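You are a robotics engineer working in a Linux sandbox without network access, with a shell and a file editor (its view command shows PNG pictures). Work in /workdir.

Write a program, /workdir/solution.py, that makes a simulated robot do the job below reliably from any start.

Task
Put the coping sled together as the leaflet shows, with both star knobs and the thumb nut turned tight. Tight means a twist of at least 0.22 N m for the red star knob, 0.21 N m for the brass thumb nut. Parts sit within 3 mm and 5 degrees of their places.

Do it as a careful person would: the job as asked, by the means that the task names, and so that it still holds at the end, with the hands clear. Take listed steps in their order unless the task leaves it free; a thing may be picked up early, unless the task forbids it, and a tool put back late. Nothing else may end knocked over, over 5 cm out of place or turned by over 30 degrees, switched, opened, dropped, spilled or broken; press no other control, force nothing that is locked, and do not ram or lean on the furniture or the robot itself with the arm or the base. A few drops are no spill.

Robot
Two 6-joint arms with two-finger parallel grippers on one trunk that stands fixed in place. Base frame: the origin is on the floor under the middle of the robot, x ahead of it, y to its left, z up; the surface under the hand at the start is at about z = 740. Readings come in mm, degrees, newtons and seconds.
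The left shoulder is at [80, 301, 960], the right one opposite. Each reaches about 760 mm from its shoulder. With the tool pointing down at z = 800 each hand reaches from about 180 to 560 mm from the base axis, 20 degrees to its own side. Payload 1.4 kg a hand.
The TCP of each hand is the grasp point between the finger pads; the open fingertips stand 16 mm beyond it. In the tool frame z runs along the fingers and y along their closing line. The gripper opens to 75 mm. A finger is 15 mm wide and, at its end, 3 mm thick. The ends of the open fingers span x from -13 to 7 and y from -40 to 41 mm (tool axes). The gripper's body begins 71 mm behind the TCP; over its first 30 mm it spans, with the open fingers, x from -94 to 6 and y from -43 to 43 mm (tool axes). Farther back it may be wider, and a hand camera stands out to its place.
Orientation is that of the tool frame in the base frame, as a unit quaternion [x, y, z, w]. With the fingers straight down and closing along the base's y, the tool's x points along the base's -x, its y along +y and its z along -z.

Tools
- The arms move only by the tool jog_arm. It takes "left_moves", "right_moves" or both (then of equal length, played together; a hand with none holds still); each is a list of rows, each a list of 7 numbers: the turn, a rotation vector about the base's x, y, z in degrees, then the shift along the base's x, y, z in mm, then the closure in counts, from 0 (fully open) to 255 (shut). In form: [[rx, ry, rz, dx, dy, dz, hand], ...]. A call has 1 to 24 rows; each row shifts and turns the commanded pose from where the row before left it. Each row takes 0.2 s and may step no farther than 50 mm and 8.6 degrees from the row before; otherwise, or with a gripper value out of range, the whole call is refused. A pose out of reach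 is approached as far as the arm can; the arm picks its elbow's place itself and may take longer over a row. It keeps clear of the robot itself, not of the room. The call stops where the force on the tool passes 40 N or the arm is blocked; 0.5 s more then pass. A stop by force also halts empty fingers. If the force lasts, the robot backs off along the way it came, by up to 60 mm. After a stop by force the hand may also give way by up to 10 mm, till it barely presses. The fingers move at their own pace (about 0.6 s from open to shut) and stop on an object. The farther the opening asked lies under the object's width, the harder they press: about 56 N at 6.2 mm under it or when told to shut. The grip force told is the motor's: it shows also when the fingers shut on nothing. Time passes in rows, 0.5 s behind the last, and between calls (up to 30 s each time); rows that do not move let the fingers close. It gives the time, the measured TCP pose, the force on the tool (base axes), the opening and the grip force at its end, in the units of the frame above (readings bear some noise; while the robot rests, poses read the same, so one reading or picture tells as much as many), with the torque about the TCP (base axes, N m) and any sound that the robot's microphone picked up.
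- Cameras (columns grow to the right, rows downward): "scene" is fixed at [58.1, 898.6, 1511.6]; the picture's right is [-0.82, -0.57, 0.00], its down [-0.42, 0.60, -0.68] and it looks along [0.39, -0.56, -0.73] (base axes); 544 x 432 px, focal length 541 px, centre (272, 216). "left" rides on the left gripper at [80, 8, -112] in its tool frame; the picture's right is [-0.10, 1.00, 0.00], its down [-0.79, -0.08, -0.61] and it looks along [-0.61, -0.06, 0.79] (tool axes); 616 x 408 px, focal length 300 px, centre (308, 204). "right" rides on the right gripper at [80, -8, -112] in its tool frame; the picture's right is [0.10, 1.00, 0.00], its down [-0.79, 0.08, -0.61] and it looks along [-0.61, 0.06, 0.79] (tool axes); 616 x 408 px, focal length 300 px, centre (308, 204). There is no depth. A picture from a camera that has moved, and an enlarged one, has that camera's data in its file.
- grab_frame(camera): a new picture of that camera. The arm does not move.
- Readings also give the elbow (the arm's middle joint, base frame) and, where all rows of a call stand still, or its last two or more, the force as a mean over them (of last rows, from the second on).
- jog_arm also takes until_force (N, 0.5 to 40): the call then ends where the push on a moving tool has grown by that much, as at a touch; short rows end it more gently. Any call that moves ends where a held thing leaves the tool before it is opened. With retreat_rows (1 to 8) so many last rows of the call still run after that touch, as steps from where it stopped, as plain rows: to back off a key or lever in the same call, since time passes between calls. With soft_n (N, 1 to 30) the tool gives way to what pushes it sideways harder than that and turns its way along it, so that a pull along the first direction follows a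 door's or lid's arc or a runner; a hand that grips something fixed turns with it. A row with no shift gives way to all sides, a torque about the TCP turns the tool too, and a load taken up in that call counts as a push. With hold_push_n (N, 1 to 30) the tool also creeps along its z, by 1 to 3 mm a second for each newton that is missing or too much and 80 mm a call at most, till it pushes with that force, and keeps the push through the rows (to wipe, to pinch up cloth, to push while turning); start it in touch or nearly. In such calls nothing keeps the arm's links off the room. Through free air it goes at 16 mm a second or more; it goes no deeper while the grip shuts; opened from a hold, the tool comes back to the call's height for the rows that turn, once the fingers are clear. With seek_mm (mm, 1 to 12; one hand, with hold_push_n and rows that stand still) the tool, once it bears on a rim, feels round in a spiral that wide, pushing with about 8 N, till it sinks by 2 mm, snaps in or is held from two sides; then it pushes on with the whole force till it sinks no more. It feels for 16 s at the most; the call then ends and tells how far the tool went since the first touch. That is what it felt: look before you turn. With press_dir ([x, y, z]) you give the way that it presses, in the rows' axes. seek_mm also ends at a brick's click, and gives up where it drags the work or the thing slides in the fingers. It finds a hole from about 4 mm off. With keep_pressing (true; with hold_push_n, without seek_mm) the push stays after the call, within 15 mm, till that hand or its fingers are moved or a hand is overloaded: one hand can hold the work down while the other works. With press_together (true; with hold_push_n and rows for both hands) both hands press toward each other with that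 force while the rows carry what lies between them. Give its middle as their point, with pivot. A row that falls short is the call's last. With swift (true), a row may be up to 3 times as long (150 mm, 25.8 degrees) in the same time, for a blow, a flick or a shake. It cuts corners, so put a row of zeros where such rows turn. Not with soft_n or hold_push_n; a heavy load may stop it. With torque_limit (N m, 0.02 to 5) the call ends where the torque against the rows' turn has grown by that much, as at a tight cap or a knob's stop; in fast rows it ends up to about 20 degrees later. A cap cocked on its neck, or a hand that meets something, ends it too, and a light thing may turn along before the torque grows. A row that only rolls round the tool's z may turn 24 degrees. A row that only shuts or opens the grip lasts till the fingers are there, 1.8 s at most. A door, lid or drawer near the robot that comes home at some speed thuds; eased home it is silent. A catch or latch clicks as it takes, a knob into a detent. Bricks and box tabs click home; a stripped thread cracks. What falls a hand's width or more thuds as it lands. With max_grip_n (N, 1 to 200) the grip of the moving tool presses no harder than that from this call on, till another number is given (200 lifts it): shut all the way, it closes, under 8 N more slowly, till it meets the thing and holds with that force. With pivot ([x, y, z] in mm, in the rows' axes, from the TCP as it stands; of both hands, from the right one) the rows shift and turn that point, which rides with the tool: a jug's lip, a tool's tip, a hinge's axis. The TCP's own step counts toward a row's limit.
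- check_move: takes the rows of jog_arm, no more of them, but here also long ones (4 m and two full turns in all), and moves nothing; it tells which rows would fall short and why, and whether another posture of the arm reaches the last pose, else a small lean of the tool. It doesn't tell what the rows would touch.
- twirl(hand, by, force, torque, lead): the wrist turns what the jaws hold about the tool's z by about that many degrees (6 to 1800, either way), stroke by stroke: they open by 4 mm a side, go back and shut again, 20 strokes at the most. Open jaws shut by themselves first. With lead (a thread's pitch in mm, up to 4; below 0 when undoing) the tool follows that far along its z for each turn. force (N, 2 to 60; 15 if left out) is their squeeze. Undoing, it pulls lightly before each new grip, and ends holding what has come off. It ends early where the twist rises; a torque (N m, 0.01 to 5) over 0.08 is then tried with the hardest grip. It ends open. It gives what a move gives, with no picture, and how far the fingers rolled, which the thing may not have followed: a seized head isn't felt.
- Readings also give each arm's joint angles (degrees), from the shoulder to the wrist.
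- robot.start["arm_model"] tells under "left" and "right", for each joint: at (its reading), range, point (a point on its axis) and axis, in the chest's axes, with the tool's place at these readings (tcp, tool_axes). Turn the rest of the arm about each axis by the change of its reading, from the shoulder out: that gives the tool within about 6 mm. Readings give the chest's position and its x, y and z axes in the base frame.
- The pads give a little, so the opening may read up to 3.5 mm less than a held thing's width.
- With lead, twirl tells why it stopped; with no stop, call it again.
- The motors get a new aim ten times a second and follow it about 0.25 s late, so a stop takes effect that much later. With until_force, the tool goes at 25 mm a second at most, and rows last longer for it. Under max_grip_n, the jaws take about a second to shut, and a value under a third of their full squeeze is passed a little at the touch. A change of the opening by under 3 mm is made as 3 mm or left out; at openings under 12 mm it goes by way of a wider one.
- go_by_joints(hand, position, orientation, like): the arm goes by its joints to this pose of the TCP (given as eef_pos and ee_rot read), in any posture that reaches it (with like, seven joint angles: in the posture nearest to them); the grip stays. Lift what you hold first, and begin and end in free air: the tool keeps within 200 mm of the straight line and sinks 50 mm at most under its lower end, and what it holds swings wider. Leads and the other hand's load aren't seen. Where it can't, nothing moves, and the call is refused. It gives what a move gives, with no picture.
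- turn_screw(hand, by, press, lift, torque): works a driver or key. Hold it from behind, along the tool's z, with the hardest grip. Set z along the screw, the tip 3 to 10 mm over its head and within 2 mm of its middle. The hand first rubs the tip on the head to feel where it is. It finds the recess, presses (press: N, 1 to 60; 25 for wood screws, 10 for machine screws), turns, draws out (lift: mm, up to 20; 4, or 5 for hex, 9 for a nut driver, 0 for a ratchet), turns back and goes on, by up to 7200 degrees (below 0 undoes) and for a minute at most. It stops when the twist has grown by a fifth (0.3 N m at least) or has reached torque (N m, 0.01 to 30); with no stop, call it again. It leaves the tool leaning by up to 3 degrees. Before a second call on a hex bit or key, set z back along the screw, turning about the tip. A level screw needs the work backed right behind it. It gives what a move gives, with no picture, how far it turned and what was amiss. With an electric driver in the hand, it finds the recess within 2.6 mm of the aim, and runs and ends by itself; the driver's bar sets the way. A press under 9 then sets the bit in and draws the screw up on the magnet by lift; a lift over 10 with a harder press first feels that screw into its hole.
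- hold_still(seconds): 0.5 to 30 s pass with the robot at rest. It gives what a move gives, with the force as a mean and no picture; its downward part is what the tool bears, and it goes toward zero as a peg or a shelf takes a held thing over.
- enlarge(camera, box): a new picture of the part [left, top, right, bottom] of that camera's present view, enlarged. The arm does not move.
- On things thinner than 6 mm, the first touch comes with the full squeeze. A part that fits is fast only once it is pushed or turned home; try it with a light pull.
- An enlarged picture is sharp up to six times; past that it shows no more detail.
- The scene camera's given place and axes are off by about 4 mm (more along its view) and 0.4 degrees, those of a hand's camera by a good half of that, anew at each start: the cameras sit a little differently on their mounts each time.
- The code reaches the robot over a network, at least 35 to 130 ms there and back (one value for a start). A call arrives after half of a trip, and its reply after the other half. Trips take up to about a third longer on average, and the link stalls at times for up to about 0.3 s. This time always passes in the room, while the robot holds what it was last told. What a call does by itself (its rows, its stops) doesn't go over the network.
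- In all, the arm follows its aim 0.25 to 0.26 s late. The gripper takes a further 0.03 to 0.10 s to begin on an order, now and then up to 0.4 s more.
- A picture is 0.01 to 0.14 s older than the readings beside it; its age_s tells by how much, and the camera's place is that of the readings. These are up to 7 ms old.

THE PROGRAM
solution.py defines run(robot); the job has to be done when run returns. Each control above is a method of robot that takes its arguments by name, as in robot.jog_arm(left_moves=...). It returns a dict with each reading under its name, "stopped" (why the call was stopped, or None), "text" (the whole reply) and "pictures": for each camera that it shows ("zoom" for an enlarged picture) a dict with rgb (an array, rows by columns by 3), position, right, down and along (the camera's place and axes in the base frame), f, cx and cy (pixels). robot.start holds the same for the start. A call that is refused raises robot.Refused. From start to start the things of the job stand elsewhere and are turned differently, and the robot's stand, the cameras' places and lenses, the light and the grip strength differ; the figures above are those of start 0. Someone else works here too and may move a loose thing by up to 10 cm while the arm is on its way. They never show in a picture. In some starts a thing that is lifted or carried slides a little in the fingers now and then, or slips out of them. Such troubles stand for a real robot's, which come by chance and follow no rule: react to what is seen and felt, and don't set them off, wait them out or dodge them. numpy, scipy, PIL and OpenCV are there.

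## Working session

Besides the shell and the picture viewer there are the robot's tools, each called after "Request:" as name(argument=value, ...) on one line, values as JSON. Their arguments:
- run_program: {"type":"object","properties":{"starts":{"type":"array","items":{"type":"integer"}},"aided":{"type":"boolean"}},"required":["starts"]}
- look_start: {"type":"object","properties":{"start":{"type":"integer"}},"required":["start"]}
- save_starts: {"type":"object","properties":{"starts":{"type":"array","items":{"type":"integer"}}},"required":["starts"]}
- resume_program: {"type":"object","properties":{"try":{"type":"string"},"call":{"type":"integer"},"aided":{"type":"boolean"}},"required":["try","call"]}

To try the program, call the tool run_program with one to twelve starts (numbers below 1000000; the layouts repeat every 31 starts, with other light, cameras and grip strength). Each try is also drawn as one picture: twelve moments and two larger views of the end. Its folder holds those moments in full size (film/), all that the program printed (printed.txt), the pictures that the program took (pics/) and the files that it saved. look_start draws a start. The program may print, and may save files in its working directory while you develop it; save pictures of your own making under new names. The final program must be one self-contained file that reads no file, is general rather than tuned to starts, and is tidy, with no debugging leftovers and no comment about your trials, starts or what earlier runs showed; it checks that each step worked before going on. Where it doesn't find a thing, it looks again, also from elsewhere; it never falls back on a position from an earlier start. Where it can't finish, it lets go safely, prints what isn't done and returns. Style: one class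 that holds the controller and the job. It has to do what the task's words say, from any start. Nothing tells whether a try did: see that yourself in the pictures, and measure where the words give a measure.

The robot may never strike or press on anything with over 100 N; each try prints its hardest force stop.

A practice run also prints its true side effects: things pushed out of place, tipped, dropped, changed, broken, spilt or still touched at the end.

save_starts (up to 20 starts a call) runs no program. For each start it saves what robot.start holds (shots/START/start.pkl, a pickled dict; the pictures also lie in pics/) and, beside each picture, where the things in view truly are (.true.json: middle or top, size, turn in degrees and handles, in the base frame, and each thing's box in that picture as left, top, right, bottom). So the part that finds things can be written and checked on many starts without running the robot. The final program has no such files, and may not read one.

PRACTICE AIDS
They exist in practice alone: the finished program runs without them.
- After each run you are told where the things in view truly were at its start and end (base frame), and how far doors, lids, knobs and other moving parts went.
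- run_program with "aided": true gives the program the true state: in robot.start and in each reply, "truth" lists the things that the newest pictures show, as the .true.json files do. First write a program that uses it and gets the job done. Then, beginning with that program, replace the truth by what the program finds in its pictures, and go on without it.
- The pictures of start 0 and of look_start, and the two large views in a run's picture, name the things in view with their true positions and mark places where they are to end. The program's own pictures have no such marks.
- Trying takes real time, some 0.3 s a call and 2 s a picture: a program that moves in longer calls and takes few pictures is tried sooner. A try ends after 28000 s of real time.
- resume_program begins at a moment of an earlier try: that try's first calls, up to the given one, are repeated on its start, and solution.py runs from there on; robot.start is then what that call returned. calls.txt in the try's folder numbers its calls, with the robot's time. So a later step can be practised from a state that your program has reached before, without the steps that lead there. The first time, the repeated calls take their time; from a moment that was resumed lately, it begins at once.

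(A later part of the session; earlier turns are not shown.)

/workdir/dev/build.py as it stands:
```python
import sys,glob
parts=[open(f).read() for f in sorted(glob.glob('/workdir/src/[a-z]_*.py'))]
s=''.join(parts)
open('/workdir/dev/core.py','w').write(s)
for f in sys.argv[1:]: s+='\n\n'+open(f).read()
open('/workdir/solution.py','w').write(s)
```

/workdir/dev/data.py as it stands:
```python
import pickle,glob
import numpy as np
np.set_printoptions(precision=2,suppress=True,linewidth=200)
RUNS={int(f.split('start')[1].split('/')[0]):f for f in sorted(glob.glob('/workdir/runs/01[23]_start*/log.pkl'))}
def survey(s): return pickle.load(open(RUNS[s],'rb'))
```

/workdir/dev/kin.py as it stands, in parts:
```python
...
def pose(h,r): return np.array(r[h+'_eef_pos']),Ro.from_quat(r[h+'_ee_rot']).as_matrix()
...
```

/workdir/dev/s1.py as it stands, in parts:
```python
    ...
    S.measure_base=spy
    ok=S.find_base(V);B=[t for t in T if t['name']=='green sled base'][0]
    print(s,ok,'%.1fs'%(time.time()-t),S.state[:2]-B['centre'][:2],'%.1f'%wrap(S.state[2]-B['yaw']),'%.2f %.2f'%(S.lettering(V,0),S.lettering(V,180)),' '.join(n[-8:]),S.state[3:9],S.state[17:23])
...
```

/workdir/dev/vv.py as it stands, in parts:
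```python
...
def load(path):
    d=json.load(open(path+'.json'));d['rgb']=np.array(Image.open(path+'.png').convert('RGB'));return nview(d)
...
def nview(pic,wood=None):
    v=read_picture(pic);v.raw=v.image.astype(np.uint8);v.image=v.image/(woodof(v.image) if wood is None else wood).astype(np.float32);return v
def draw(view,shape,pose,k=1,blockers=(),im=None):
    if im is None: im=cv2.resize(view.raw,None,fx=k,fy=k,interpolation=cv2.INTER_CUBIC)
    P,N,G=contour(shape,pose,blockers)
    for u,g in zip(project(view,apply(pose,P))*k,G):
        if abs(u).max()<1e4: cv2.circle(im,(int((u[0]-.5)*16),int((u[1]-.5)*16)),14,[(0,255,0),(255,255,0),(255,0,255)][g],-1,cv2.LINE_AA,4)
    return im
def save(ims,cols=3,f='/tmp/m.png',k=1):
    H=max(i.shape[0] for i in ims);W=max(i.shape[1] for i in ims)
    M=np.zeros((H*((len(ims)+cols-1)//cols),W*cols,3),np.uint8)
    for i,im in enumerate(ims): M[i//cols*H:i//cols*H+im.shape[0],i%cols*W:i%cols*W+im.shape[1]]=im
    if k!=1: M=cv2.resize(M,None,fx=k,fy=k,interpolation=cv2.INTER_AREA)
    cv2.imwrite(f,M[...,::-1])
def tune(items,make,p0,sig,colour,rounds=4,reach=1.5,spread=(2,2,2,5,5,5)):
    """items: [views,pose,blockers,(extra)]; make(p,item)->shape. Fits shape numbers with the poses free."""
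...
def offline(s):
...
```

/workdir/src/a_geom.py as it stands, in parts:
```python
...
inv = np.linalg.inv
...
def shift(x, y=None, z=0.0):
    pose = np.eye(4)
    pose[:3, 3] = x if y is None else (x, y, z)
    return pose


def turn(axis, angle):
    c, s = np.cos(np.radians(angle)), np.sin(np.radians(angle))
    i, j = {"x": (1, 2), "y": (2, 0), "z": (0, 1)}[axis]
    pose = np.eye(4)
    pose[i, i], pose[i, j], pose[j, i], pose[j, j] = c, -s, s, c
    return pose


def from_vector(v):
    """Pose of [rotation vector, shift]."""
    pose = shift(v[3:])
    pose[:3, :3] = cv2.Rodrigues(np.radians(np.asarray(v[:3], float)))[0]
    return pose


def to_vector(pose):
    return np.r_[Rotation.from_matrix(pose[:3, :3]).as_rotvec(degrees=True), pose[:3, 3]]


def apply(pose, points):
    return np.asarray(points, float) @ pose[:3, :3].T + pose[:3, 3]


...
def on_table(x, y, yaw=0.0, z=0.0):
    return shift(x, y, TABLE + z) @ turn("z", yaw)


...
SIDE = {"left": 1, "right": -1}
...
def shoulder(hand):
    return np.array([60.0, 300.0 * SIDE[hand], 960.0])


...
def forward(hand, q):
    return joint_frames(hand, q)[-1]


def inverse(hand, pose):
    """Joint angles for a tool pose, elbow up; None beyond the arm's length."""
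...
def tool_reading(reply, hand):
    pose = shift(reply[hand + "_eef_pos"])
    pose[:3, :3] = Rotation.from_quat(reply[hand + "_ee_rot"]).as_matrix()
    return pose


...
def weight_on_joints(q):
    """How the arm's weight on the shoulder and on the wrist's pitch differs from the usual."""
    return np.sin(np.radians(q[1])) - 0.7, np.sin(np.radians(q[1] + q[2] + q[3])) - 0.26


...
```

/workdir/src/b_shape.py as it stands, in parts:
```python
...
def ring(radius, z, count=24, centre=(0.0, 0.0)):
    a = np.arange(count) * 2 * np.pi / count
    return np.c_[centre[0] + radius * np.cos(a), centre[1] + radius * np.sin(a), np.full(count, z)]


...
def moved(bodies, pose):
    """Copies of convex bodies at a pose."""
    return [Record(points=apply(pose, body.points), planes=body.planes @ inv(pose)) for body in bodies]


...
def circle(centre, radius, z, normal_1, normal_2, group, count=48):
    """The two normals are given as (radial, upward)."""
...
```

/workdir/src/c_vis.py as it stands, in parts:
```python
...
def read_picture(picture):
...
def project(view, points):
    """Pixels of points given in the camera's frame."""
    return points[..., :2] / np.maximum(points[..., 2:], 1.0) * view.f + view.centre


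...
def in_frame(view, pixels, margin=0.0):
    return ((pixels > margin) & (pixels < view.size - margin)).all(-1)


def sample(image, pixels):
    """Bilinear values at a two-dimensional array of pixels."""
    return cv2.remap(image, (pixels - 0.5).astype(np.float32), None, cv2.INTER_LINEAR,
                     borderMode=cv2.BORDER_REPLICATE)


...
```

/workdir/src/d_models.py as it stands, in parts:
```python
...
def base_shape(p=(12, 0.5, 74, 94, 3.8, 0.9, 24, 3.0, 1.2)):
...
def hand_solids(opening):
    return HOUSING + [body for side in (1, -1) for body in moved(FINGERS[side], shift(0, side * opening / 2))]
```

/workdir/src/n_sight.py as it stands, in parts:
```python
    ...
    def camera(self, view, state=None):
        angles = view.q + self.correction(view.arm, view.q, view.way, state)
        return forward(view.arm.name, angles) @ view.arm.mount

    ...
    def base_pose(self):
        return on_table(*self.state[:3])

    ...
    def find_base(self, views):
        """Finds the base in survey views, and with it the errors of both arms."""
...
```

```bash
cd /workdir/dev; cat > s2.py <<'E'
from vv import *
old=pickle.load(open('/tmp/fits.pkl','rb')) if os.path.exists('/tmp/fits.pkl') else None
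items=[];meta=[]
for e in old:
    s=int(e['run'].split('start')[1]);h=e['h'];st=pickle.load(open(f'/workdir/shots/{s}/start.pkl','rb'));told=inv(tool_reading(st,h))@read_picture(st['pictures'][h]).pose
    v=nview(e['pic']);P=np.eye(4);P[:3,:3]=e['R'];P[:3,3]=e['t']
    fm=fit(OPEN_FINGERS,'dark',[v],inv(told),np.diag([0.1,0.1,0.1,3,3,3])**2,(),6)
    q=inverse(h,v.pose@inv(told));meta.append(dict(s=s,h=h,q=q,way=np.sign(e['cq']-q),mount=inv(fm.pose),share=fm.share,told=told,B=on_table(*e['PB'][:2],np.degrees(np.arctan2(e['RB'][1,0],e['RB'][0,0])))))
    items.append([[v],P,moved(hand_solids(75),fm.pose)])
p0=np.array((12, 0.5, 74, 94, 3.8, 0.9, 24, 3.0, 1.2))
p=tune(items,lambda p,k:base_shape(p),p0,[1,.5,2,2,.3,.3,1,.3,.5],'green',4,reach=1.5)
B=base_shape(p)
for it,m in zip(items,meta):
    f=fit(B,'green',it[0],it[1],np.diag([2,2,2,5,5,5])**2,it[2],3);m['f']=f
pickle.dump(meta,open('/tmp/meta.pkl','wb'))
print(np.array([m['f'].share for m in meta]))
save([draw(items[i][0][0],B,items[i][1],2,items[i][2])[:520,200:1100] for i in (5,30,53,70)],2)
E
python3 s2.py
```

```text
p [12.43  0.05 75.61 94.36  3.84  1.12 25.17  2.31  0.13] 
sd [0.27 0.14 0.27 0.26 0.02 0.23 0.4  0.04 0.38] med 0.144
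[0.77 0.75 0.94 0.86 0.82 0.95 0.87 0.76 0.59 0.74 0.74 0.69 0.78 0.95 0.76 0.62 0.92 0.61 0.82 0.77 0.95 0.87 0.87 0.99 0.68 0.98 0.68 0.89 0.86 0.98 0.94 0.61 0.76 0.92 0.98 0.99 0.87 0.86 0.87
 0.65 0.88 0.8  0.84 0.83 0.83 0.92 0.88 0.85 0.96 0.83 0.81 0.9  0.89 0.79 0.87 0.81 0.81 0.86 0.84 0.92 0.95 0.84 0.92 0.95 0.97 0.65 0.6  0.85 0.63 0.89 0.86 0.67 0.77 0.9  0.64 0.87 0.94 0.96
 0.86 0.79 0.63 0.74 0.61 0.44 0.63 0.76 0.66 0.92]
```

View /tmp/m.png

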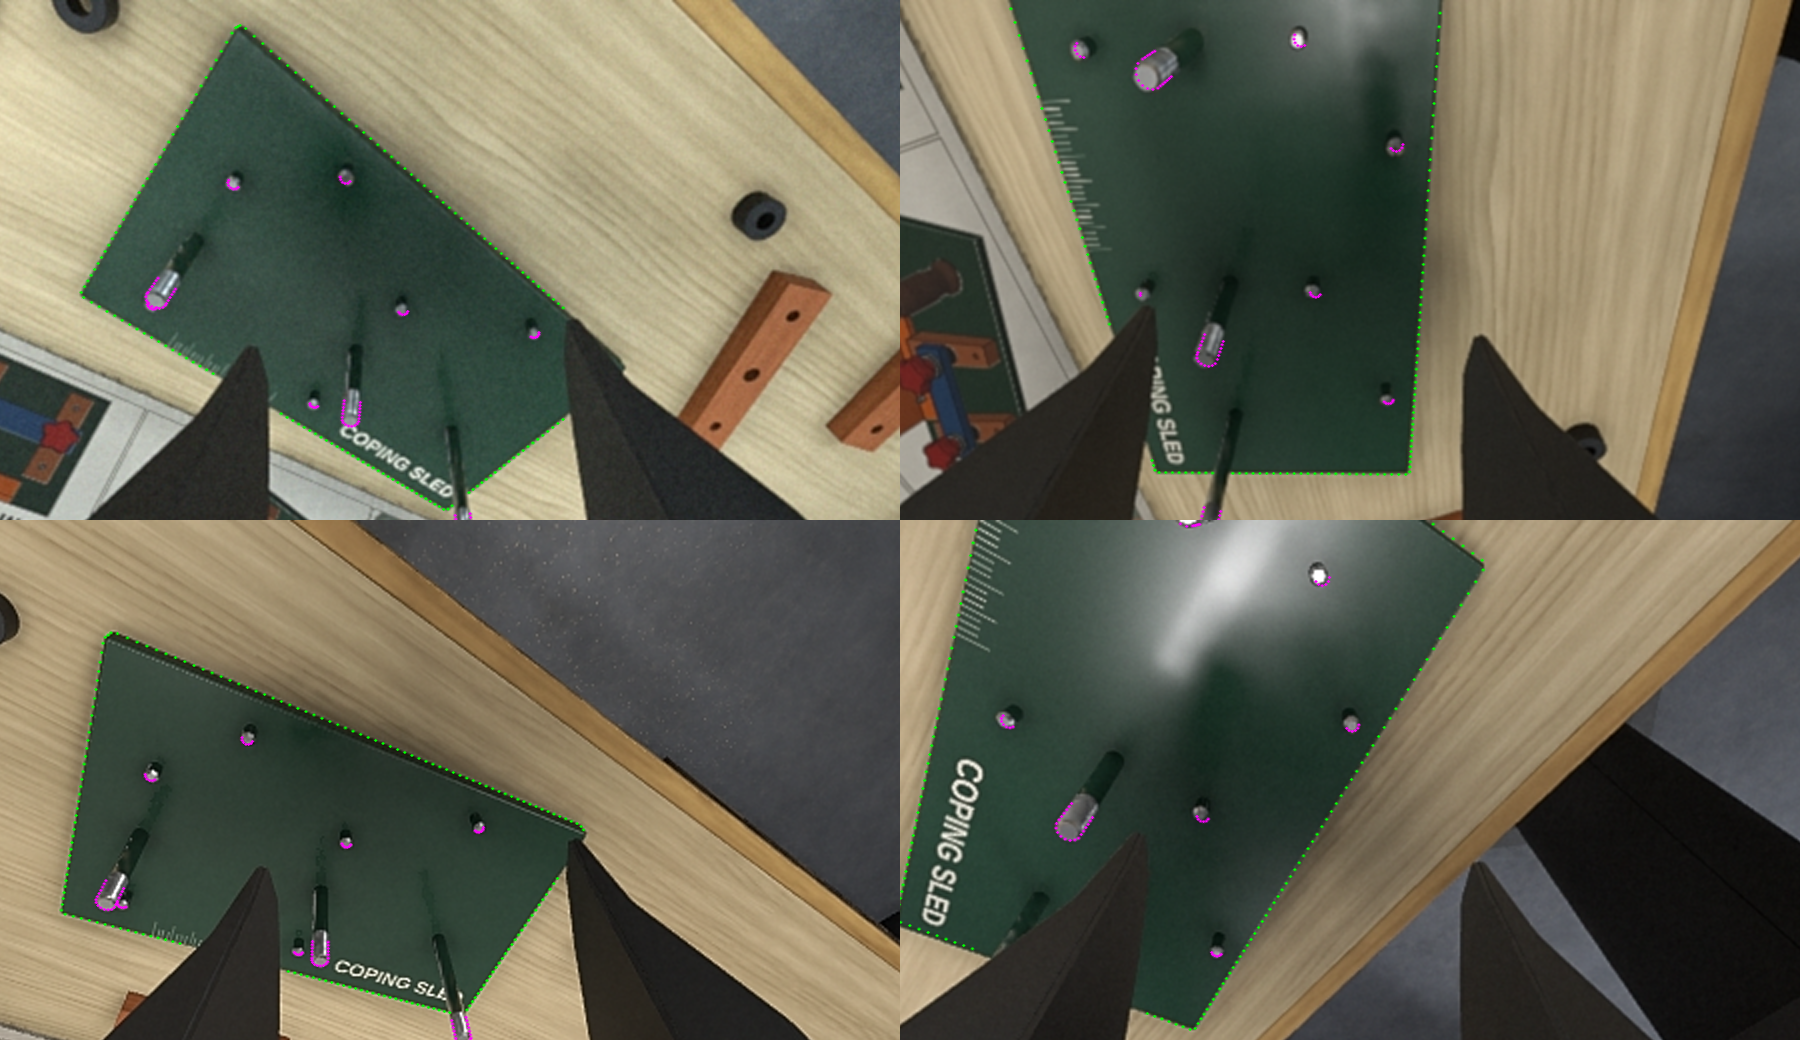

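```bash
cd /workdir/dev; cat > s3.py <<'E'
from vv import *
meta=pickle.load(open('/tmp/meta.pkl','rb'))
for mode in ('base free','base free, mount free','fixed, mount free','free, links free'):
 print(mode)
 for s in (3,12):
  E=[m for m in meta if m['s']==s]
  MT={h:m[0]['told']@from_vector(np.median([to_vector(inv(e['told'])@e['mount']) for e in m],0)) for h in SIDE for m in [[e for e in E if e['h']==h]]}
  def res(x,pri=True):
    r=[];B=shift(x[0],x[1],x[3])@E[0]['B']@turn('z',x[2])
    for e in E:
        y=x[4+(e['h']=='right')*26:][:26];l=weight_on_joints(e['q'])
        th=e['q']+y[:6]-y[6:12]*e['way']+[0,y[12]*l[0],0,y[13]*l[1],0,0]
        sh=shift(shoulder(e['h']))
        C=sh@from_vector(y[20:26])@inv(sh)@forward(e['h'],th)@from_vector(y[14:20])@MT[e['h']]
        r.append(to_vector(inv(B)@C@e['f'].pose)*[3,3,3,1,1,1])
    r=np.array(r)
    if not pri: return r/[3,3,3,1,1,1]
    ms=[.3]*3+[2]*3 if 'mount' in mode else [.001]*6
    ls=[1]*3+[5]*3 if 'links' in mode else [.001]*6
    sg=np.r_[[3]*6,[.3]*6,1,1,ms,ls]
    return np.r_[r.ravel(),x[:4]/([.3,.3,.3,.1] if 'fixed' in mode else [30,30,5,.1])*.5,x[4:]/np.tile(sg,2)*.5]
  o=least_squares(res,np.zeros(56),loss='soft_l1')
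  print(' ',s,'rms',res(o.x,False).std(0),'base',o.x[:4])
  for k in (4,30): print('    ',o.x[k:k+6],o.x[k+6:k+14],o.x[k+14:k+20] if 'mount' in mode else o.x[k+20:k+26] if 'links' in mode else '')
E
python3 s3.py
```

```text
base free
  3 rms [0.4  0.27 0.12 1.2  0.77 0.97] base [2.28 8.55 1.04 0.  ]
     [ 0.85 -0.76  1.27  0.88  1.76  0.91] [ 0.17  0.06 -0.09  0.06  0.13  0.12  0.31  1.21] 
     [ 1.69 -0.76  1.06 -2.35 -2.03 -1.79] [0.19 0.03 0.03 0.06 0.11 0.11 0.49 1.01] 
  12 rms [0.36 0.29 0.14 1.49 1.59 1.5 ] base [-11.8    6.06   0.55   0.03]
     [-0.59  0.22  0.13  3.77  3.11 -3.29] [ 0.23  0.12 -0.07  0.1   0.13  0.06  0.22  1.17] 
     [ 0.49  1.21 -0.93  3.74 -0.5   0.79] [ 0.21  0.07  0.01  0.1   0.21  0.17 -0.2   2.13] 
base free, mount free
  3 rms [0.39 0.19 0.13 1.23 0.63 0.86] base [2.04 7.26 1.03 0.  ]
     [ 0.7  -0.68  1.45  0.63  1.63  1.03] [ 0.17  0.09 -0.04  0.05  0.1   0.12  0.34  1.39] [-0.23  0.03 -0.01 -0.03  0.18 -1.39]
     [ 1.55 -0.6   0.72 -1.97 -1.91 -1.66] [0.18 0.04 0.03 0.1  0.08 0.12 0.48 0.92] [ 0.33 -0.23  0.    0.73  0.76  0.32]
  12 rms [0.29 0.25 0.14 1.29 1.09 1.35] base [-12.15   4.96   0.41   0.01]
     [-0.77  0.34 -0.08  4.05  2.97 -3.26] [0.24 0.19 0.06 0.15 0.16 0.07 0.11 1.7 ] [-0.28 -0.3   0.01  0.79  1.23  0.28]
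     [ 0.22  0.34  0.16  3.19 -0.28  0.92] [0.18 0.04 0.01 0.11 0.13 0.18 0.23 2.12] [ 0.25  0.48 -0.04 -0.73  1.99  1.67]
fixed, mount free
  3 rms [0.39 0.21 0.13 1.34 0.6  0.86] base [0.17 0.32 0.31 0.01]
     [-0.15 -0.2   0.92  0.53  1.63  1.16] [ 0.18  0.09 -0.04  0.06  0.09  0.13  0.01  1.14] [-0.24  0.05 -0.01 -0.1   0.2  -2.7 ]
     [ 1.17 -2.29  2.79 -2.21 -1.96 -1.99] [0.16 0.04 0.03 0.08 0.12 0.13 1.45 1.26] [ 0.32 -0.25  0.01  0.96  0.7   4.  ]
  12 rms [0.3  0.26 0.14 1.46 1.07 1.37] base [-7.02  0.33 -0.22 -0.  ]
     [-0.99  1.65 -2.27  4.63  3.02 -3.67] [ 0.24  0.17  0.03  0.14  0.13  0.08 -0.82  1.39] [-0.22 -0.3   0.01  0.39  1.45 -0.18]
     [-0.51  0.36  0.15  3.18 -0.29  1.01] [0.17 0.04 0.02 0.12 0.12 0.17 0.21 2.11] [ 0.23  0.49 -0.04 -0.74  1.97  1.66]
free, links free
  3 rms [0.39 0.22 0.13 0.8  0.48 0.63] base [2.32 7.12 1.09 0.  ]
     [0.97 0.79 1.36 0.95 0.37 0.72] [ 0.18  0.04 -0.05  0.13  0.18  0.08  0.36  1.2 ] [ 0.43 -2.25  0.11  0.75 -1.33 -1.25]
     [ 1.09 -0.21  1.2  -2.13 -1.12 -1.33] [0.17 0.06 0.04 0.06 0.16 0.09 0.77 1.17] [-0.18 -1.34  0.12 -0.81  1.13 -2.38]
  12 rms [0.36 0.26 0.13 1.38 1.5  1.07] base [-11.92   7.66   0.55   0.  ]
     [-0.32  0.79 -1.48  5.83  2.31 -3.58] [ 0.2   0.13 -0.07  0.16  0.14  0.08  0.59  0.88] [  0.27  -1.45  -0.04   0.47   1.1  -11.77]
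     [ 0.56  2.7  -1.03  3.21  0.35  0.61] [ 0.2   0.12  0.05  0.11  0.23  0.11 -0.28  1.81] [ 0.02 -1.36  0.06 -0.14 -1.32  3.15]
```

```bash
cd /workdir/dev; sed -i 's/ERROR_MEAN = .*/ERROR_MEAN = np.array([0, 0, 0, 0, 0, 0, 0.19, 0.06, 0, 0.09, 0.14, 0.11, 0.2, 1.3])/; s/^ERROR_SPREAD = .*/ERROR_SPREAD = np.array([1.2, 1.0, 1.0, 3, 3, 3, 0.05, 0.04, 0.04, 0.05, 0.05, 0.05, 0.3, 0.5])/' ../src/a_geom.py; cat > c1.py <<'E'
from vv import *
K={'base':12,'block':18,'spacer':10,'washer':5,'bar':10,'grip':40,'guard':30,'knob':24,'nut':15}
D={k:[] for k in list(K)+['leaflet','greent','floor','trim']}
for s in sorted(RUNS):
    S,V,T=offline(s);S.find_base(V);B=[t for t in T if t['name']=='green sled base'][0]
    fix=S.base_pose()@inv(on_table(*B['centre'][:2],B['yaw']))
    for v in V:
        C=inv(S.camera(v))@fix
        def add(k,P):
            X=apply(C,P);u=project(v,X)[None];ok=(in_frame(v,u,2)&(sample(v.hand.astype(np.float32),u)==0))[0]&(X[:,2]>50)&(X[:,2]<550)
            D[k]+=list(sample(v.image,u)[0][ok])
        for t in T:
            k=t['name'].split()[-1];P=on_table(*t['centre'][:2],t['yaw']);rg=np.random.default_rng(0)
            if k=='base': add(k,apply(P,rg.uniform([-110,-50,12],[110,65,12],(60,3))))
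            elif k=='block': add(k,apply(P,rg.uniform([-3,-28,12],[3,28,12],(10,3))))
            elif k=='bar': add(k,apply(P,rg.uniform([-35,-5,8],[35,5,8],(10,3))))
            elif k=='guard': add(k,apply(P,rg.uniform([-50,0,10],[50,6,20],(10,3))))
            elif k=='washer': add(k,apply(P,ring(8.5,21,8)))
            elif k=='grip': add(k,apply(P,rg.uniform([-3,-3,10],[3,3,50],(10,3))))
            elif k in K: add(k,apply(P,rg.uniform([-2,-2,K[k]*.6],[2,2,K[k]*.7],(6,3))))
            elif k=='leaflet': add(k,apply(P,[(x,-96+z*.5,z) for x in np.arange(-200,200,20) for z in (20,50,80)]))
            elif k=='rosette': add('greent',apply(shift(t['centre']),[(x,y,-13) for x in (50,100,200) for y in (50,100)]))
        add('floor',np.array([(150,y,740.) for y in range(-100,300,50)]))
ims=np.zeros((900,1800,3),np.uint8)+40
for k,c in D.items():
    if not c: continue
    c=np.array(c);l=np.log(c+.04);f=np.c_[l[:,0]-l[:,1],l[:,1]-l[:,2],l.max(1)]
    print(k,len(c),*np.percentile(f,[3,15,50,85,97],axis=0).T)
    for ff,cc in list(zip(f,c))[::max(1,len(c)//900)]:
        col=tuple(int(x) for x in np.clip(cc*[200,180,140]*1.3,0,255))
        cv2.circle(ims,(int(350+ff[0]*330),int(600-ff[1]*330)),2,col,-1);cv2.circle(ims,(int(1250+ff[0]*330),int(200-ff[2]*260)),2,col,-1)
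for a in np.arange(-1,1.6,.5):
    for x0 in (350,1250): cv2.putText(ims,'|%.1f'%a,(int(x0+a*330),890),0,.5,(255,255,255))
    cv2.putText(ims,'_%.1f'%a,(0,int(600-a*330)),0,.5,(255,255,255));cv2.putText(ims,'_%.1f'%(a-1),(900,int(200-(a-1)*260)),0,.5,(255,255,255))
save([ims],1,k=.8)
E
python3 c1.py
```

```text
base 4285 [-0.57 -0.48 -0.4  -0.36 -0.16] [-0.18 -0.08 -0.04 -0.01  0.02] [-1.01 -0.82 -0.68 -0.56 -0.21]
block 921 [0.01 0.36 0.38 0.41 0.52] [0.02 0.13 0.18 0.22 0.46] [-0.61 -0.24 -0.1  -0.    0.06]
spacer 888 [-0.12 -0.1  -0.03  0.01  0.06] [-0.25 -0.22 -0.1   0.01  0.13] [-2.35 -1.55 -0.86 -0.08  0.11]
washer 1138 [-0.13 -0.12 -0.1  -0.    0.06] [-0.28 -0.26 -0.22 -0.01  0.05] [-0.54 -0.33 -0.11  0.1   0.32]
bar 356 [-0.8  -0.76 -0.71 -0.54 -0.22] [-0.73 -0.71 -0.68 -0.61 -0.36] [-0.91 -0.58 -0.29 -0.03  0.14]
grip 443 [-0.    0.18  0.24  0.27  0.3 ] [-0.09 -0.02  0.05  0.11  0.16] [-1.14 -1.   -0.9  -0.67  0.04]
guard 480 [0.25 0.51 0.63 0.69 0.73] [0.12 0.5  1.02 1.47 1.75] [-0.46 -0.36 -0.2  -0.05  0.09]
knob 748 [-0.    0.7   0.9   0.99  1.02] [-0.19 -0.16 -0.12 -0.04  0.03] [-0.41 -0.24 -0.1  -0.01  0.11]
nut 402 [-0.07  0.01  0.12  0.15  0.36] [-0.02  0.04  0.56  0.65  1.3 ] [-1.26 -0.47 -0.27  0.01  0.23]
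leaflet 1613 [-0.31 -0.24 -0.08  0.1   0.36] [-0.2  -0.18 -0.16 -0.01  0.16] [-1.12 -0.97 -0.02  0.41  0.5 ]
greent 28 [-0.29 -0.27 -0.27 -0.25 -0.23] [-0.11 -0.1  -0.08 -0.07 -0.06] [-0.76 -0.56 -0.51 -0.39 -0.33]
floor 126 [-0.17 -0.15 -0.13 -0.04  0.  ] [-0.3  -0.29 -0.26 -0.08  0.01] [-2.17 -1.99 -0.8  -0.4  -0.08]
```

View /tmp/m.png

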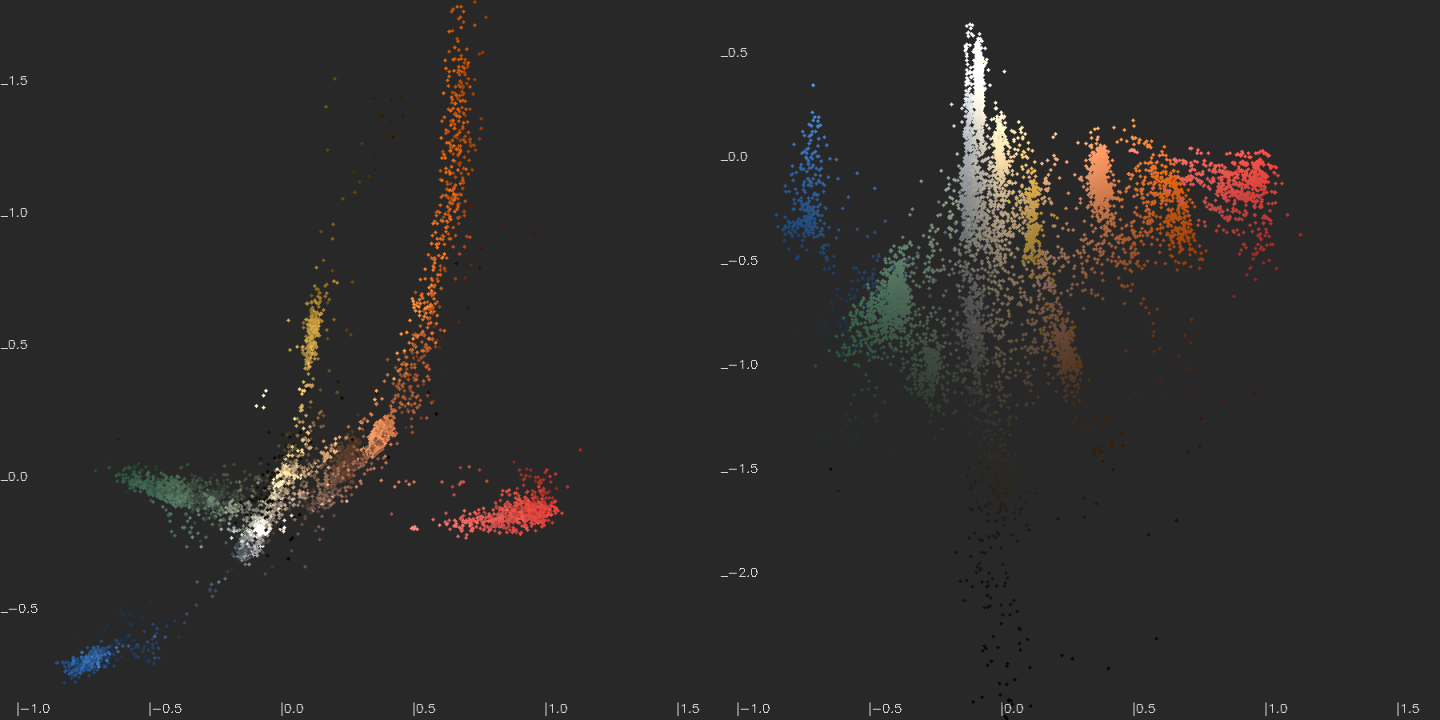

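```bash
cd /workdir; wc -l src/*.py dev/*.py; cat src/a_geom.py src/b_shape.py
```

```text
  172 src/a_geom.py
   87 src/b_shape.py
  189 src/c_vis.py
   46 src/d_models.py
  116 src/m_motion.py
  115 src/n_sight.py
   71 dev/b1.py
   52 dev/b2.py
   19 dev/b3.py
    6 dev/build.py
   35 dev/c1.py
  435 dev/core.py
    5 dev/data.py
   19 dev/f3.py
   22 dev/fing.py
   16 dev/fing2.py
   56 dev/kin.py
   21 dev/lag.py
   14 dev/lay.py
   56 dev/meas.py
   24 dev/meas1.py
   14 dev/mont.py
   12 dev/s1.py
   17 dev/s2.py
   24 dev/s3.py
   15 dev/spy.py
   27 dev/t10.py
   29 dev/t11.py
   27 dev/t12.py
   64 dev/vv.py
 1805 total
"""Assembles the coping sled with two soft arms, guided by the cameras on the hands.

Lengths are in mm and angles in degrees; a pose is a 4 x 4 matrix.
"""
from types import SimpleNamespace as Record

import cv2
import numpy as np
from scipy import ndimage
from scipy.optimize import least_squares
from scipy.spatial import ConvexHull
from scipy.spatial.transform import Rotation

norm = np.linalg.norm
inv = np.linalg.inv
TABLE = 740.0


# ---------------------------------------------------------------- poses

def shift(x, y=None, z=0.0):
    pose = np.eye(4)
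    pose[:3, 3] = x if y is None else (x, y, z)
    return pose


def turn(axis, angle):
    c, s = np.cos(np.radians(angle)), np.sin(np.radians(angle))
    i, j = {"x": (1, 2), "y": (2, 0), "z": (0, 1)}[axis]
    pose = np.eye(4)
    pose[i, i], pose[i, j], pose[j, i], pose[j, j] = c, -s, s, c
    return pose


def from_vector(v):
    """Pose of [rotation vector, shift]."""
    pose = shift(v[3:])
    pose[:3, :3] = cv2.Rodrigues(np.radians(np.asarray(v[:3], float)))[0]
    return pose


def to_vector(pose):
    return np.r_[Rotation.from_matrix(pose[:3, :3]).as_rotvec(degrees=True), pose[:3, 3]]


def apply(pose, points):
    return np.asarray(points, float) @ pose[:3, :3].T + pose[:3, 3]


def gap(a, b):
    """The turn and the shift, in base axes, that take pose a to pose b."""
    return np.r_[to_vector(b @ inv(a))[:3], b[:3, 3] - a[:3, 3]]


def on_table(x, y, yaw=0.0, z=0.0):
    return shift(x, y, TABLE + z) @ turn("z", yaw)


def yaw_of(pose):
    return np.degrees(np.arctan2(pose[1, 0] - pose[0, 1], pose[0, 0] + pose[1, 1]))


def lean_of(pose):
    return np.degrees(np.arccos(np.clip(pose[2, 2], -1, 1)))


def wrap(angle, period=360.0):
    return (angle + period / 2) % period - period / 2


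def unit(v):
    return v / np.maximum(norm(v, axis=-1, keepdims=True), 1e-9)


def between(a, b, share):
    """The pose that share of the way from a to b."""
    step = to_vector(inv(a) @ b)
    return a @ from_vector(step * share)


# ---------------------------------------------------------------- arm kinematics

SIDE = {"left": 1, "right": -1}
DOWN = turn("y", 180)
WRIST_TO_TCP = np.array([44.0, 0.0, 166.3])
UPPER_ARM, FOREARM = 264.0, np.hypot(245.0, 60.0)
ELBOW_BEND = np.degrees(np.arctan2(60.0, 245.0))
JOINT_LOW = np.array([-110.0, -20, 22, -85, -80, -115])
JOINT_HIGH = np.array([110.0, 112, 160, 85, 80, 115])
LEAD_ROOM = 2.5
FRICTION = np.array([0.42, 1.75, 0.95, 1.05, 1.05, 0.85])
ERROR_MEAN = np.array([0, 0, 0, 0, 0, 0, 0.19, 0.06, 0, 0.09, 0.14, 0.11, 0.2, 1.3])
ERROR_SPREAD = np.array([1.2, 1.0, 1.0, 3, 3, 3, 0.05, 0.04, 0.04, 0.05, 0.05, 0.05, 0.3, 0.5])
START_COVARIANCE = np.diag(np.r_[60, 60, 10, ERROR_SPREAD, ERROR_SPREAD] ** 2)


def shoulder(hand):
    return np.array([60.0, 300.0 * SIDE[hand], 960.0])


def joint_frames(hand, q):
    """Frames of the six joints (swing, shoulder, elbow, pitch, roll, spin) and of the tool."""
    frames = [shift(shoulder(hand)) @ turn("z", q[0])]
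    for offset, axis, angle in (((20, 0, 0), "y", q[1]), ((0, 0, UPPER_ARM), "y", q[2] - 90),
                                ((245, 0, 60), "y", q[3] - 90), ((0, 0, -74), "x", q[4]),
                                ((0, 0, 0), "z", q[5])):
        frames.append(frames[-1] @ shift(*offset) @ turn(axis, angle))
    return frames + [frames[-1] @ DOWN @ shift(WRIST_TO_TCP)]


def forward(hand, q):
    return joint_frames(hand, q)[-1]


def inverse(hand, pose):
    """Joint angles for a tool pose, elbow up; None beyond the arm's length."""
    wrist = apply(pose, -WRIST_TO_TCP) - shoulder(hand)
    swing = np.degrees(np.arctan2(wrist[1], wrist[0]))
    m = turn("z", -swing) @ pose @ DOWN
    pitch = np.arctan2(m[0, 2], m[2, 2])
    roll, spin = np.degrees([np.arcsin(np.clip(-m[1, 2], -1, 1)), np.arctan2(m[1, 0], m[1, 1])])
    out, up = np.hypot(*wrist[:2]) - 20 + 74 * np.sin(pitch), wrist[2] + 74 * np.cos(pitch)
    cosine = (out ** 2 + up ** 2 - UPPER_ARM ** 2 - FOREARM ** 2) / (2 * UPPER_ARM * FOREARM)
    if abs(cosine) > 1:
        return None
    bend = np.arccos(cosine)
    lift = np.degrees(np.arctan2(out, up) - np.arctan2(FOREARM * np.sin(bend), UPPER_ARM + FOREARM * cosine))
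    elbow = np.degrees(bend) + ELBOW_BEND
    return np.array([swing, lift, elbow, np.degrees(pitch) + 180 - lift - elbow, roll, spin])


def jacobian(hand, q):
    """The tool's turn (degrees) and shift (mm) in base axes for one degree of each joint."""
    frames = joint_frames(hand, q)
    axes = np.array([frame[:3, axis] for frame, axis in zip(frames, (2, 1, 1, 1, 0, 2))])
    levers = frames[-1][:3, 3] - np.array([frame[:3, 3] for frame in frames[:6]])
    return np.vstack([axes.T, np.radians(np.cross(axes, levers)).T])


def tool_pose(point, yaw, tilt=0.0):
    """Fingers down at a point; tilt swings the fingertips forward, away from the camera."""
    return shift(point) @ turn("z", yaw) @ turn("y", -tilt) @ DOWN


def tool_reading(reply, hand):
    pose = shift(reply[hand + "_eef_pos"])
    pose[:3, :3] = Rotation.from_quat(reply[hand + "_ee_rot"]).as_matrix()
    return pose


def refine(hand, q, pose, doubt=0.04):
    """Joint angles that agree best with both the rounded joint readings and the pose reading."""
    rates = jacobian(hand, q) / 0.05
    return q + np.linalg.solve(rates.T @ rates + np.eye(6) / doubt ** 2, rates.T @ gap(forward(hand, q), pose) / 0.05)


def weight_on_joints(q):
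    """How the arm's weight on the shoulder and on the wrist's pitch differs from the usual."""
    return np.sin(np.radians(q[1])) - 0.7, np.sin(np.radians(q[1] + q[2] + q[3])) - 0.26


def timed(hand, path, pace):
    """Joint angles for each row along a path, with a gentle start and end."""
    path = np.vstack([np.linspace(a, b, int(np.abs(b - a).max() / 8) + 1, endpoint=False)
                      for a, b in zip(path, path[1:])] + [path[-1]])
    poses = [forward(hand, q) for q in path]
    steps = np.array([gap(a, b) for a, b in zip(poses, poses[1:])])
    rows = np.r_[0, np.cumsum(np.maximum(norm(steps[:, :3], axis=1) / 7.5, norm(steps[:, 3:], axis=1) / 42) + 1e-6)]
    count = int(rows[-1] / pace + min(2.5, 1 + 3 * rows[-1] / pace))
    speed = np.minimum(1, np.minimum(np.arange(count) + 1, count - np.arange(count) - 0.4) / 2.0)
    times = np.cumsum(speed) / speed.sum() * rows[-1]
    return np.array([np.interp(times, rows, joint) for joint in path.T]).T


# ---------------------------------------------------------------- shapes

OUTLINE, HOLE, METAL = range(3)


def ring(radius, z, count=24, centre=(0.0, 0.0)):
    a = np.arange(count) * 2 * np.pi / count
    return np.c_[centre[0] + radius * np.cos(a), centre[1] + radius * np.sin(a), np.full(count, z)]


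def solid(points):
    """A convex body, as its corners and its planes."""
    points = np.asarray(points, float)
    faces = ConvexHull(points)
    return Record(points=points[faces.vertices], planes=np.unique(faces.equations.round(4), axis=0))


def moved(bodies, pose):
    """Copies of convex bodies at a pose."""
    return [Record(points=apply(pose, body.points), planes=body.planes @ inv(pose)) for body in bodies]


def piece(edges=(), rings=(), solids=()):
    """Edges: point, tangent, the two faces' normals, group. Rings: centre, radius, normal, group."""
    return Record(edges=np.array(edges, float).reshape(-1, 13), rings=np.array(rings, float).reshape(-1, 7),
                  solids=list(solids))


def join(*pieces):
    return piece(np.vstack([p.edges for p in pieces]), np.vstack([p.rings for p in pieces]),
                 [s for p in pieces for s in p.solids])


def line(a, b, normal_1, normal_2, step):
    count = int(norm(b - a) / step + 0.3)
    return [[*(a + (b - a) * (i + 0.5) / count), *unit(b - a), *normal_1, *normal_2, OUTLINE] for i in range(count)]


def circle(centre, radius, z, normal_1, normal_2, group, count=48):
    """The two normals are given as (radial, upward)."""
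    rows = []
    for c, s, _ in ring(1, 0, count):
        normals = [unit(np.array([n[0] * c, n[0] * s, n[1]])) for n in (normal_1, normal_2)]
        rows.append([centre[0] + radius * c, centre[1] + radius * s, z, -s, c, 0, *normals[0], *normals[1], group])
    return rows


def hull(points, step=2.5):
    """A convex body with flat faces."""
    points, edges = np.array(points, float), []
    faces = ConvexHull(points)
    for i, corners in enumerate(faces.simplices):
        for k, j in enumerate(faces.neighbors[i]):
            if j > i and norm(faces.equations[i] - faces.equations[j]) > 1e-3:
                edges += line(*points[np.delete(corners, k)], faces.equations[i, :3], faces.equations[j, :3], step)
    return piece(edges, solids=[solid(points)])


def block(x, y, z, chamfer=0.0, step=2.5):
    """A box between the limits x, y and z."""
    corners = np.array([(a, b, c) for a in x for b in y for c in z], float)
    inward = np.sign(corners.mean(0) - corners) * chamfer
    return hull(np.vstack([corners + inward * (1 - axis) for axis in np.eye(3)]), step)


def lathe(profile, centre=(0.0, 0.0), group=OUTLINE, count=48, step=1.5, splits=()):
    """A round body from its (radius, z) profile, bottom to top; convex between the split indices."""
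    profile = np.array(profile, float)
    slopes = np.diff(profile, axis=0)
    normals = np.vstack([[0, -1], unit(np.c_[slopes[:, 1], -slopes[:, 0]]), [0, 1]])
    edges, rings = [], []
    for i, (radius, z) in enumerate(profile):
        if normals[i, 0] * normals[i + 1, 1] - normals[i, 1] * normals[i + 1, 0] > 0:
            edges += circle(centre, radius, z, normals[i], normals[i + 1], group, count)
    for start, slope, normal in zip(profile, slopes, normals[1:]):
        n = int(norm(slope) / step)
        for radius, z in start + np.outer((np.arange(n) + 0.5) / max(n, 1), slope):
            rings.append([*centre, z, radius, *normal, group])
    cuts = [0, *splits, len(profile) - 1]
    solids = [solid(np.vstack([ring(r, z, 16, centre) for r, z in profile[a:b + 1]])) for a, b in zip(cuts, cuts[1:])]
    return piece(edges, rings, solids)


def holes(centres, radius, z, count=24):
    return piece([row for centre in centres for row in circle(centre, radius, z, (0, 1), (-1, 0), HOLE, count)])
```

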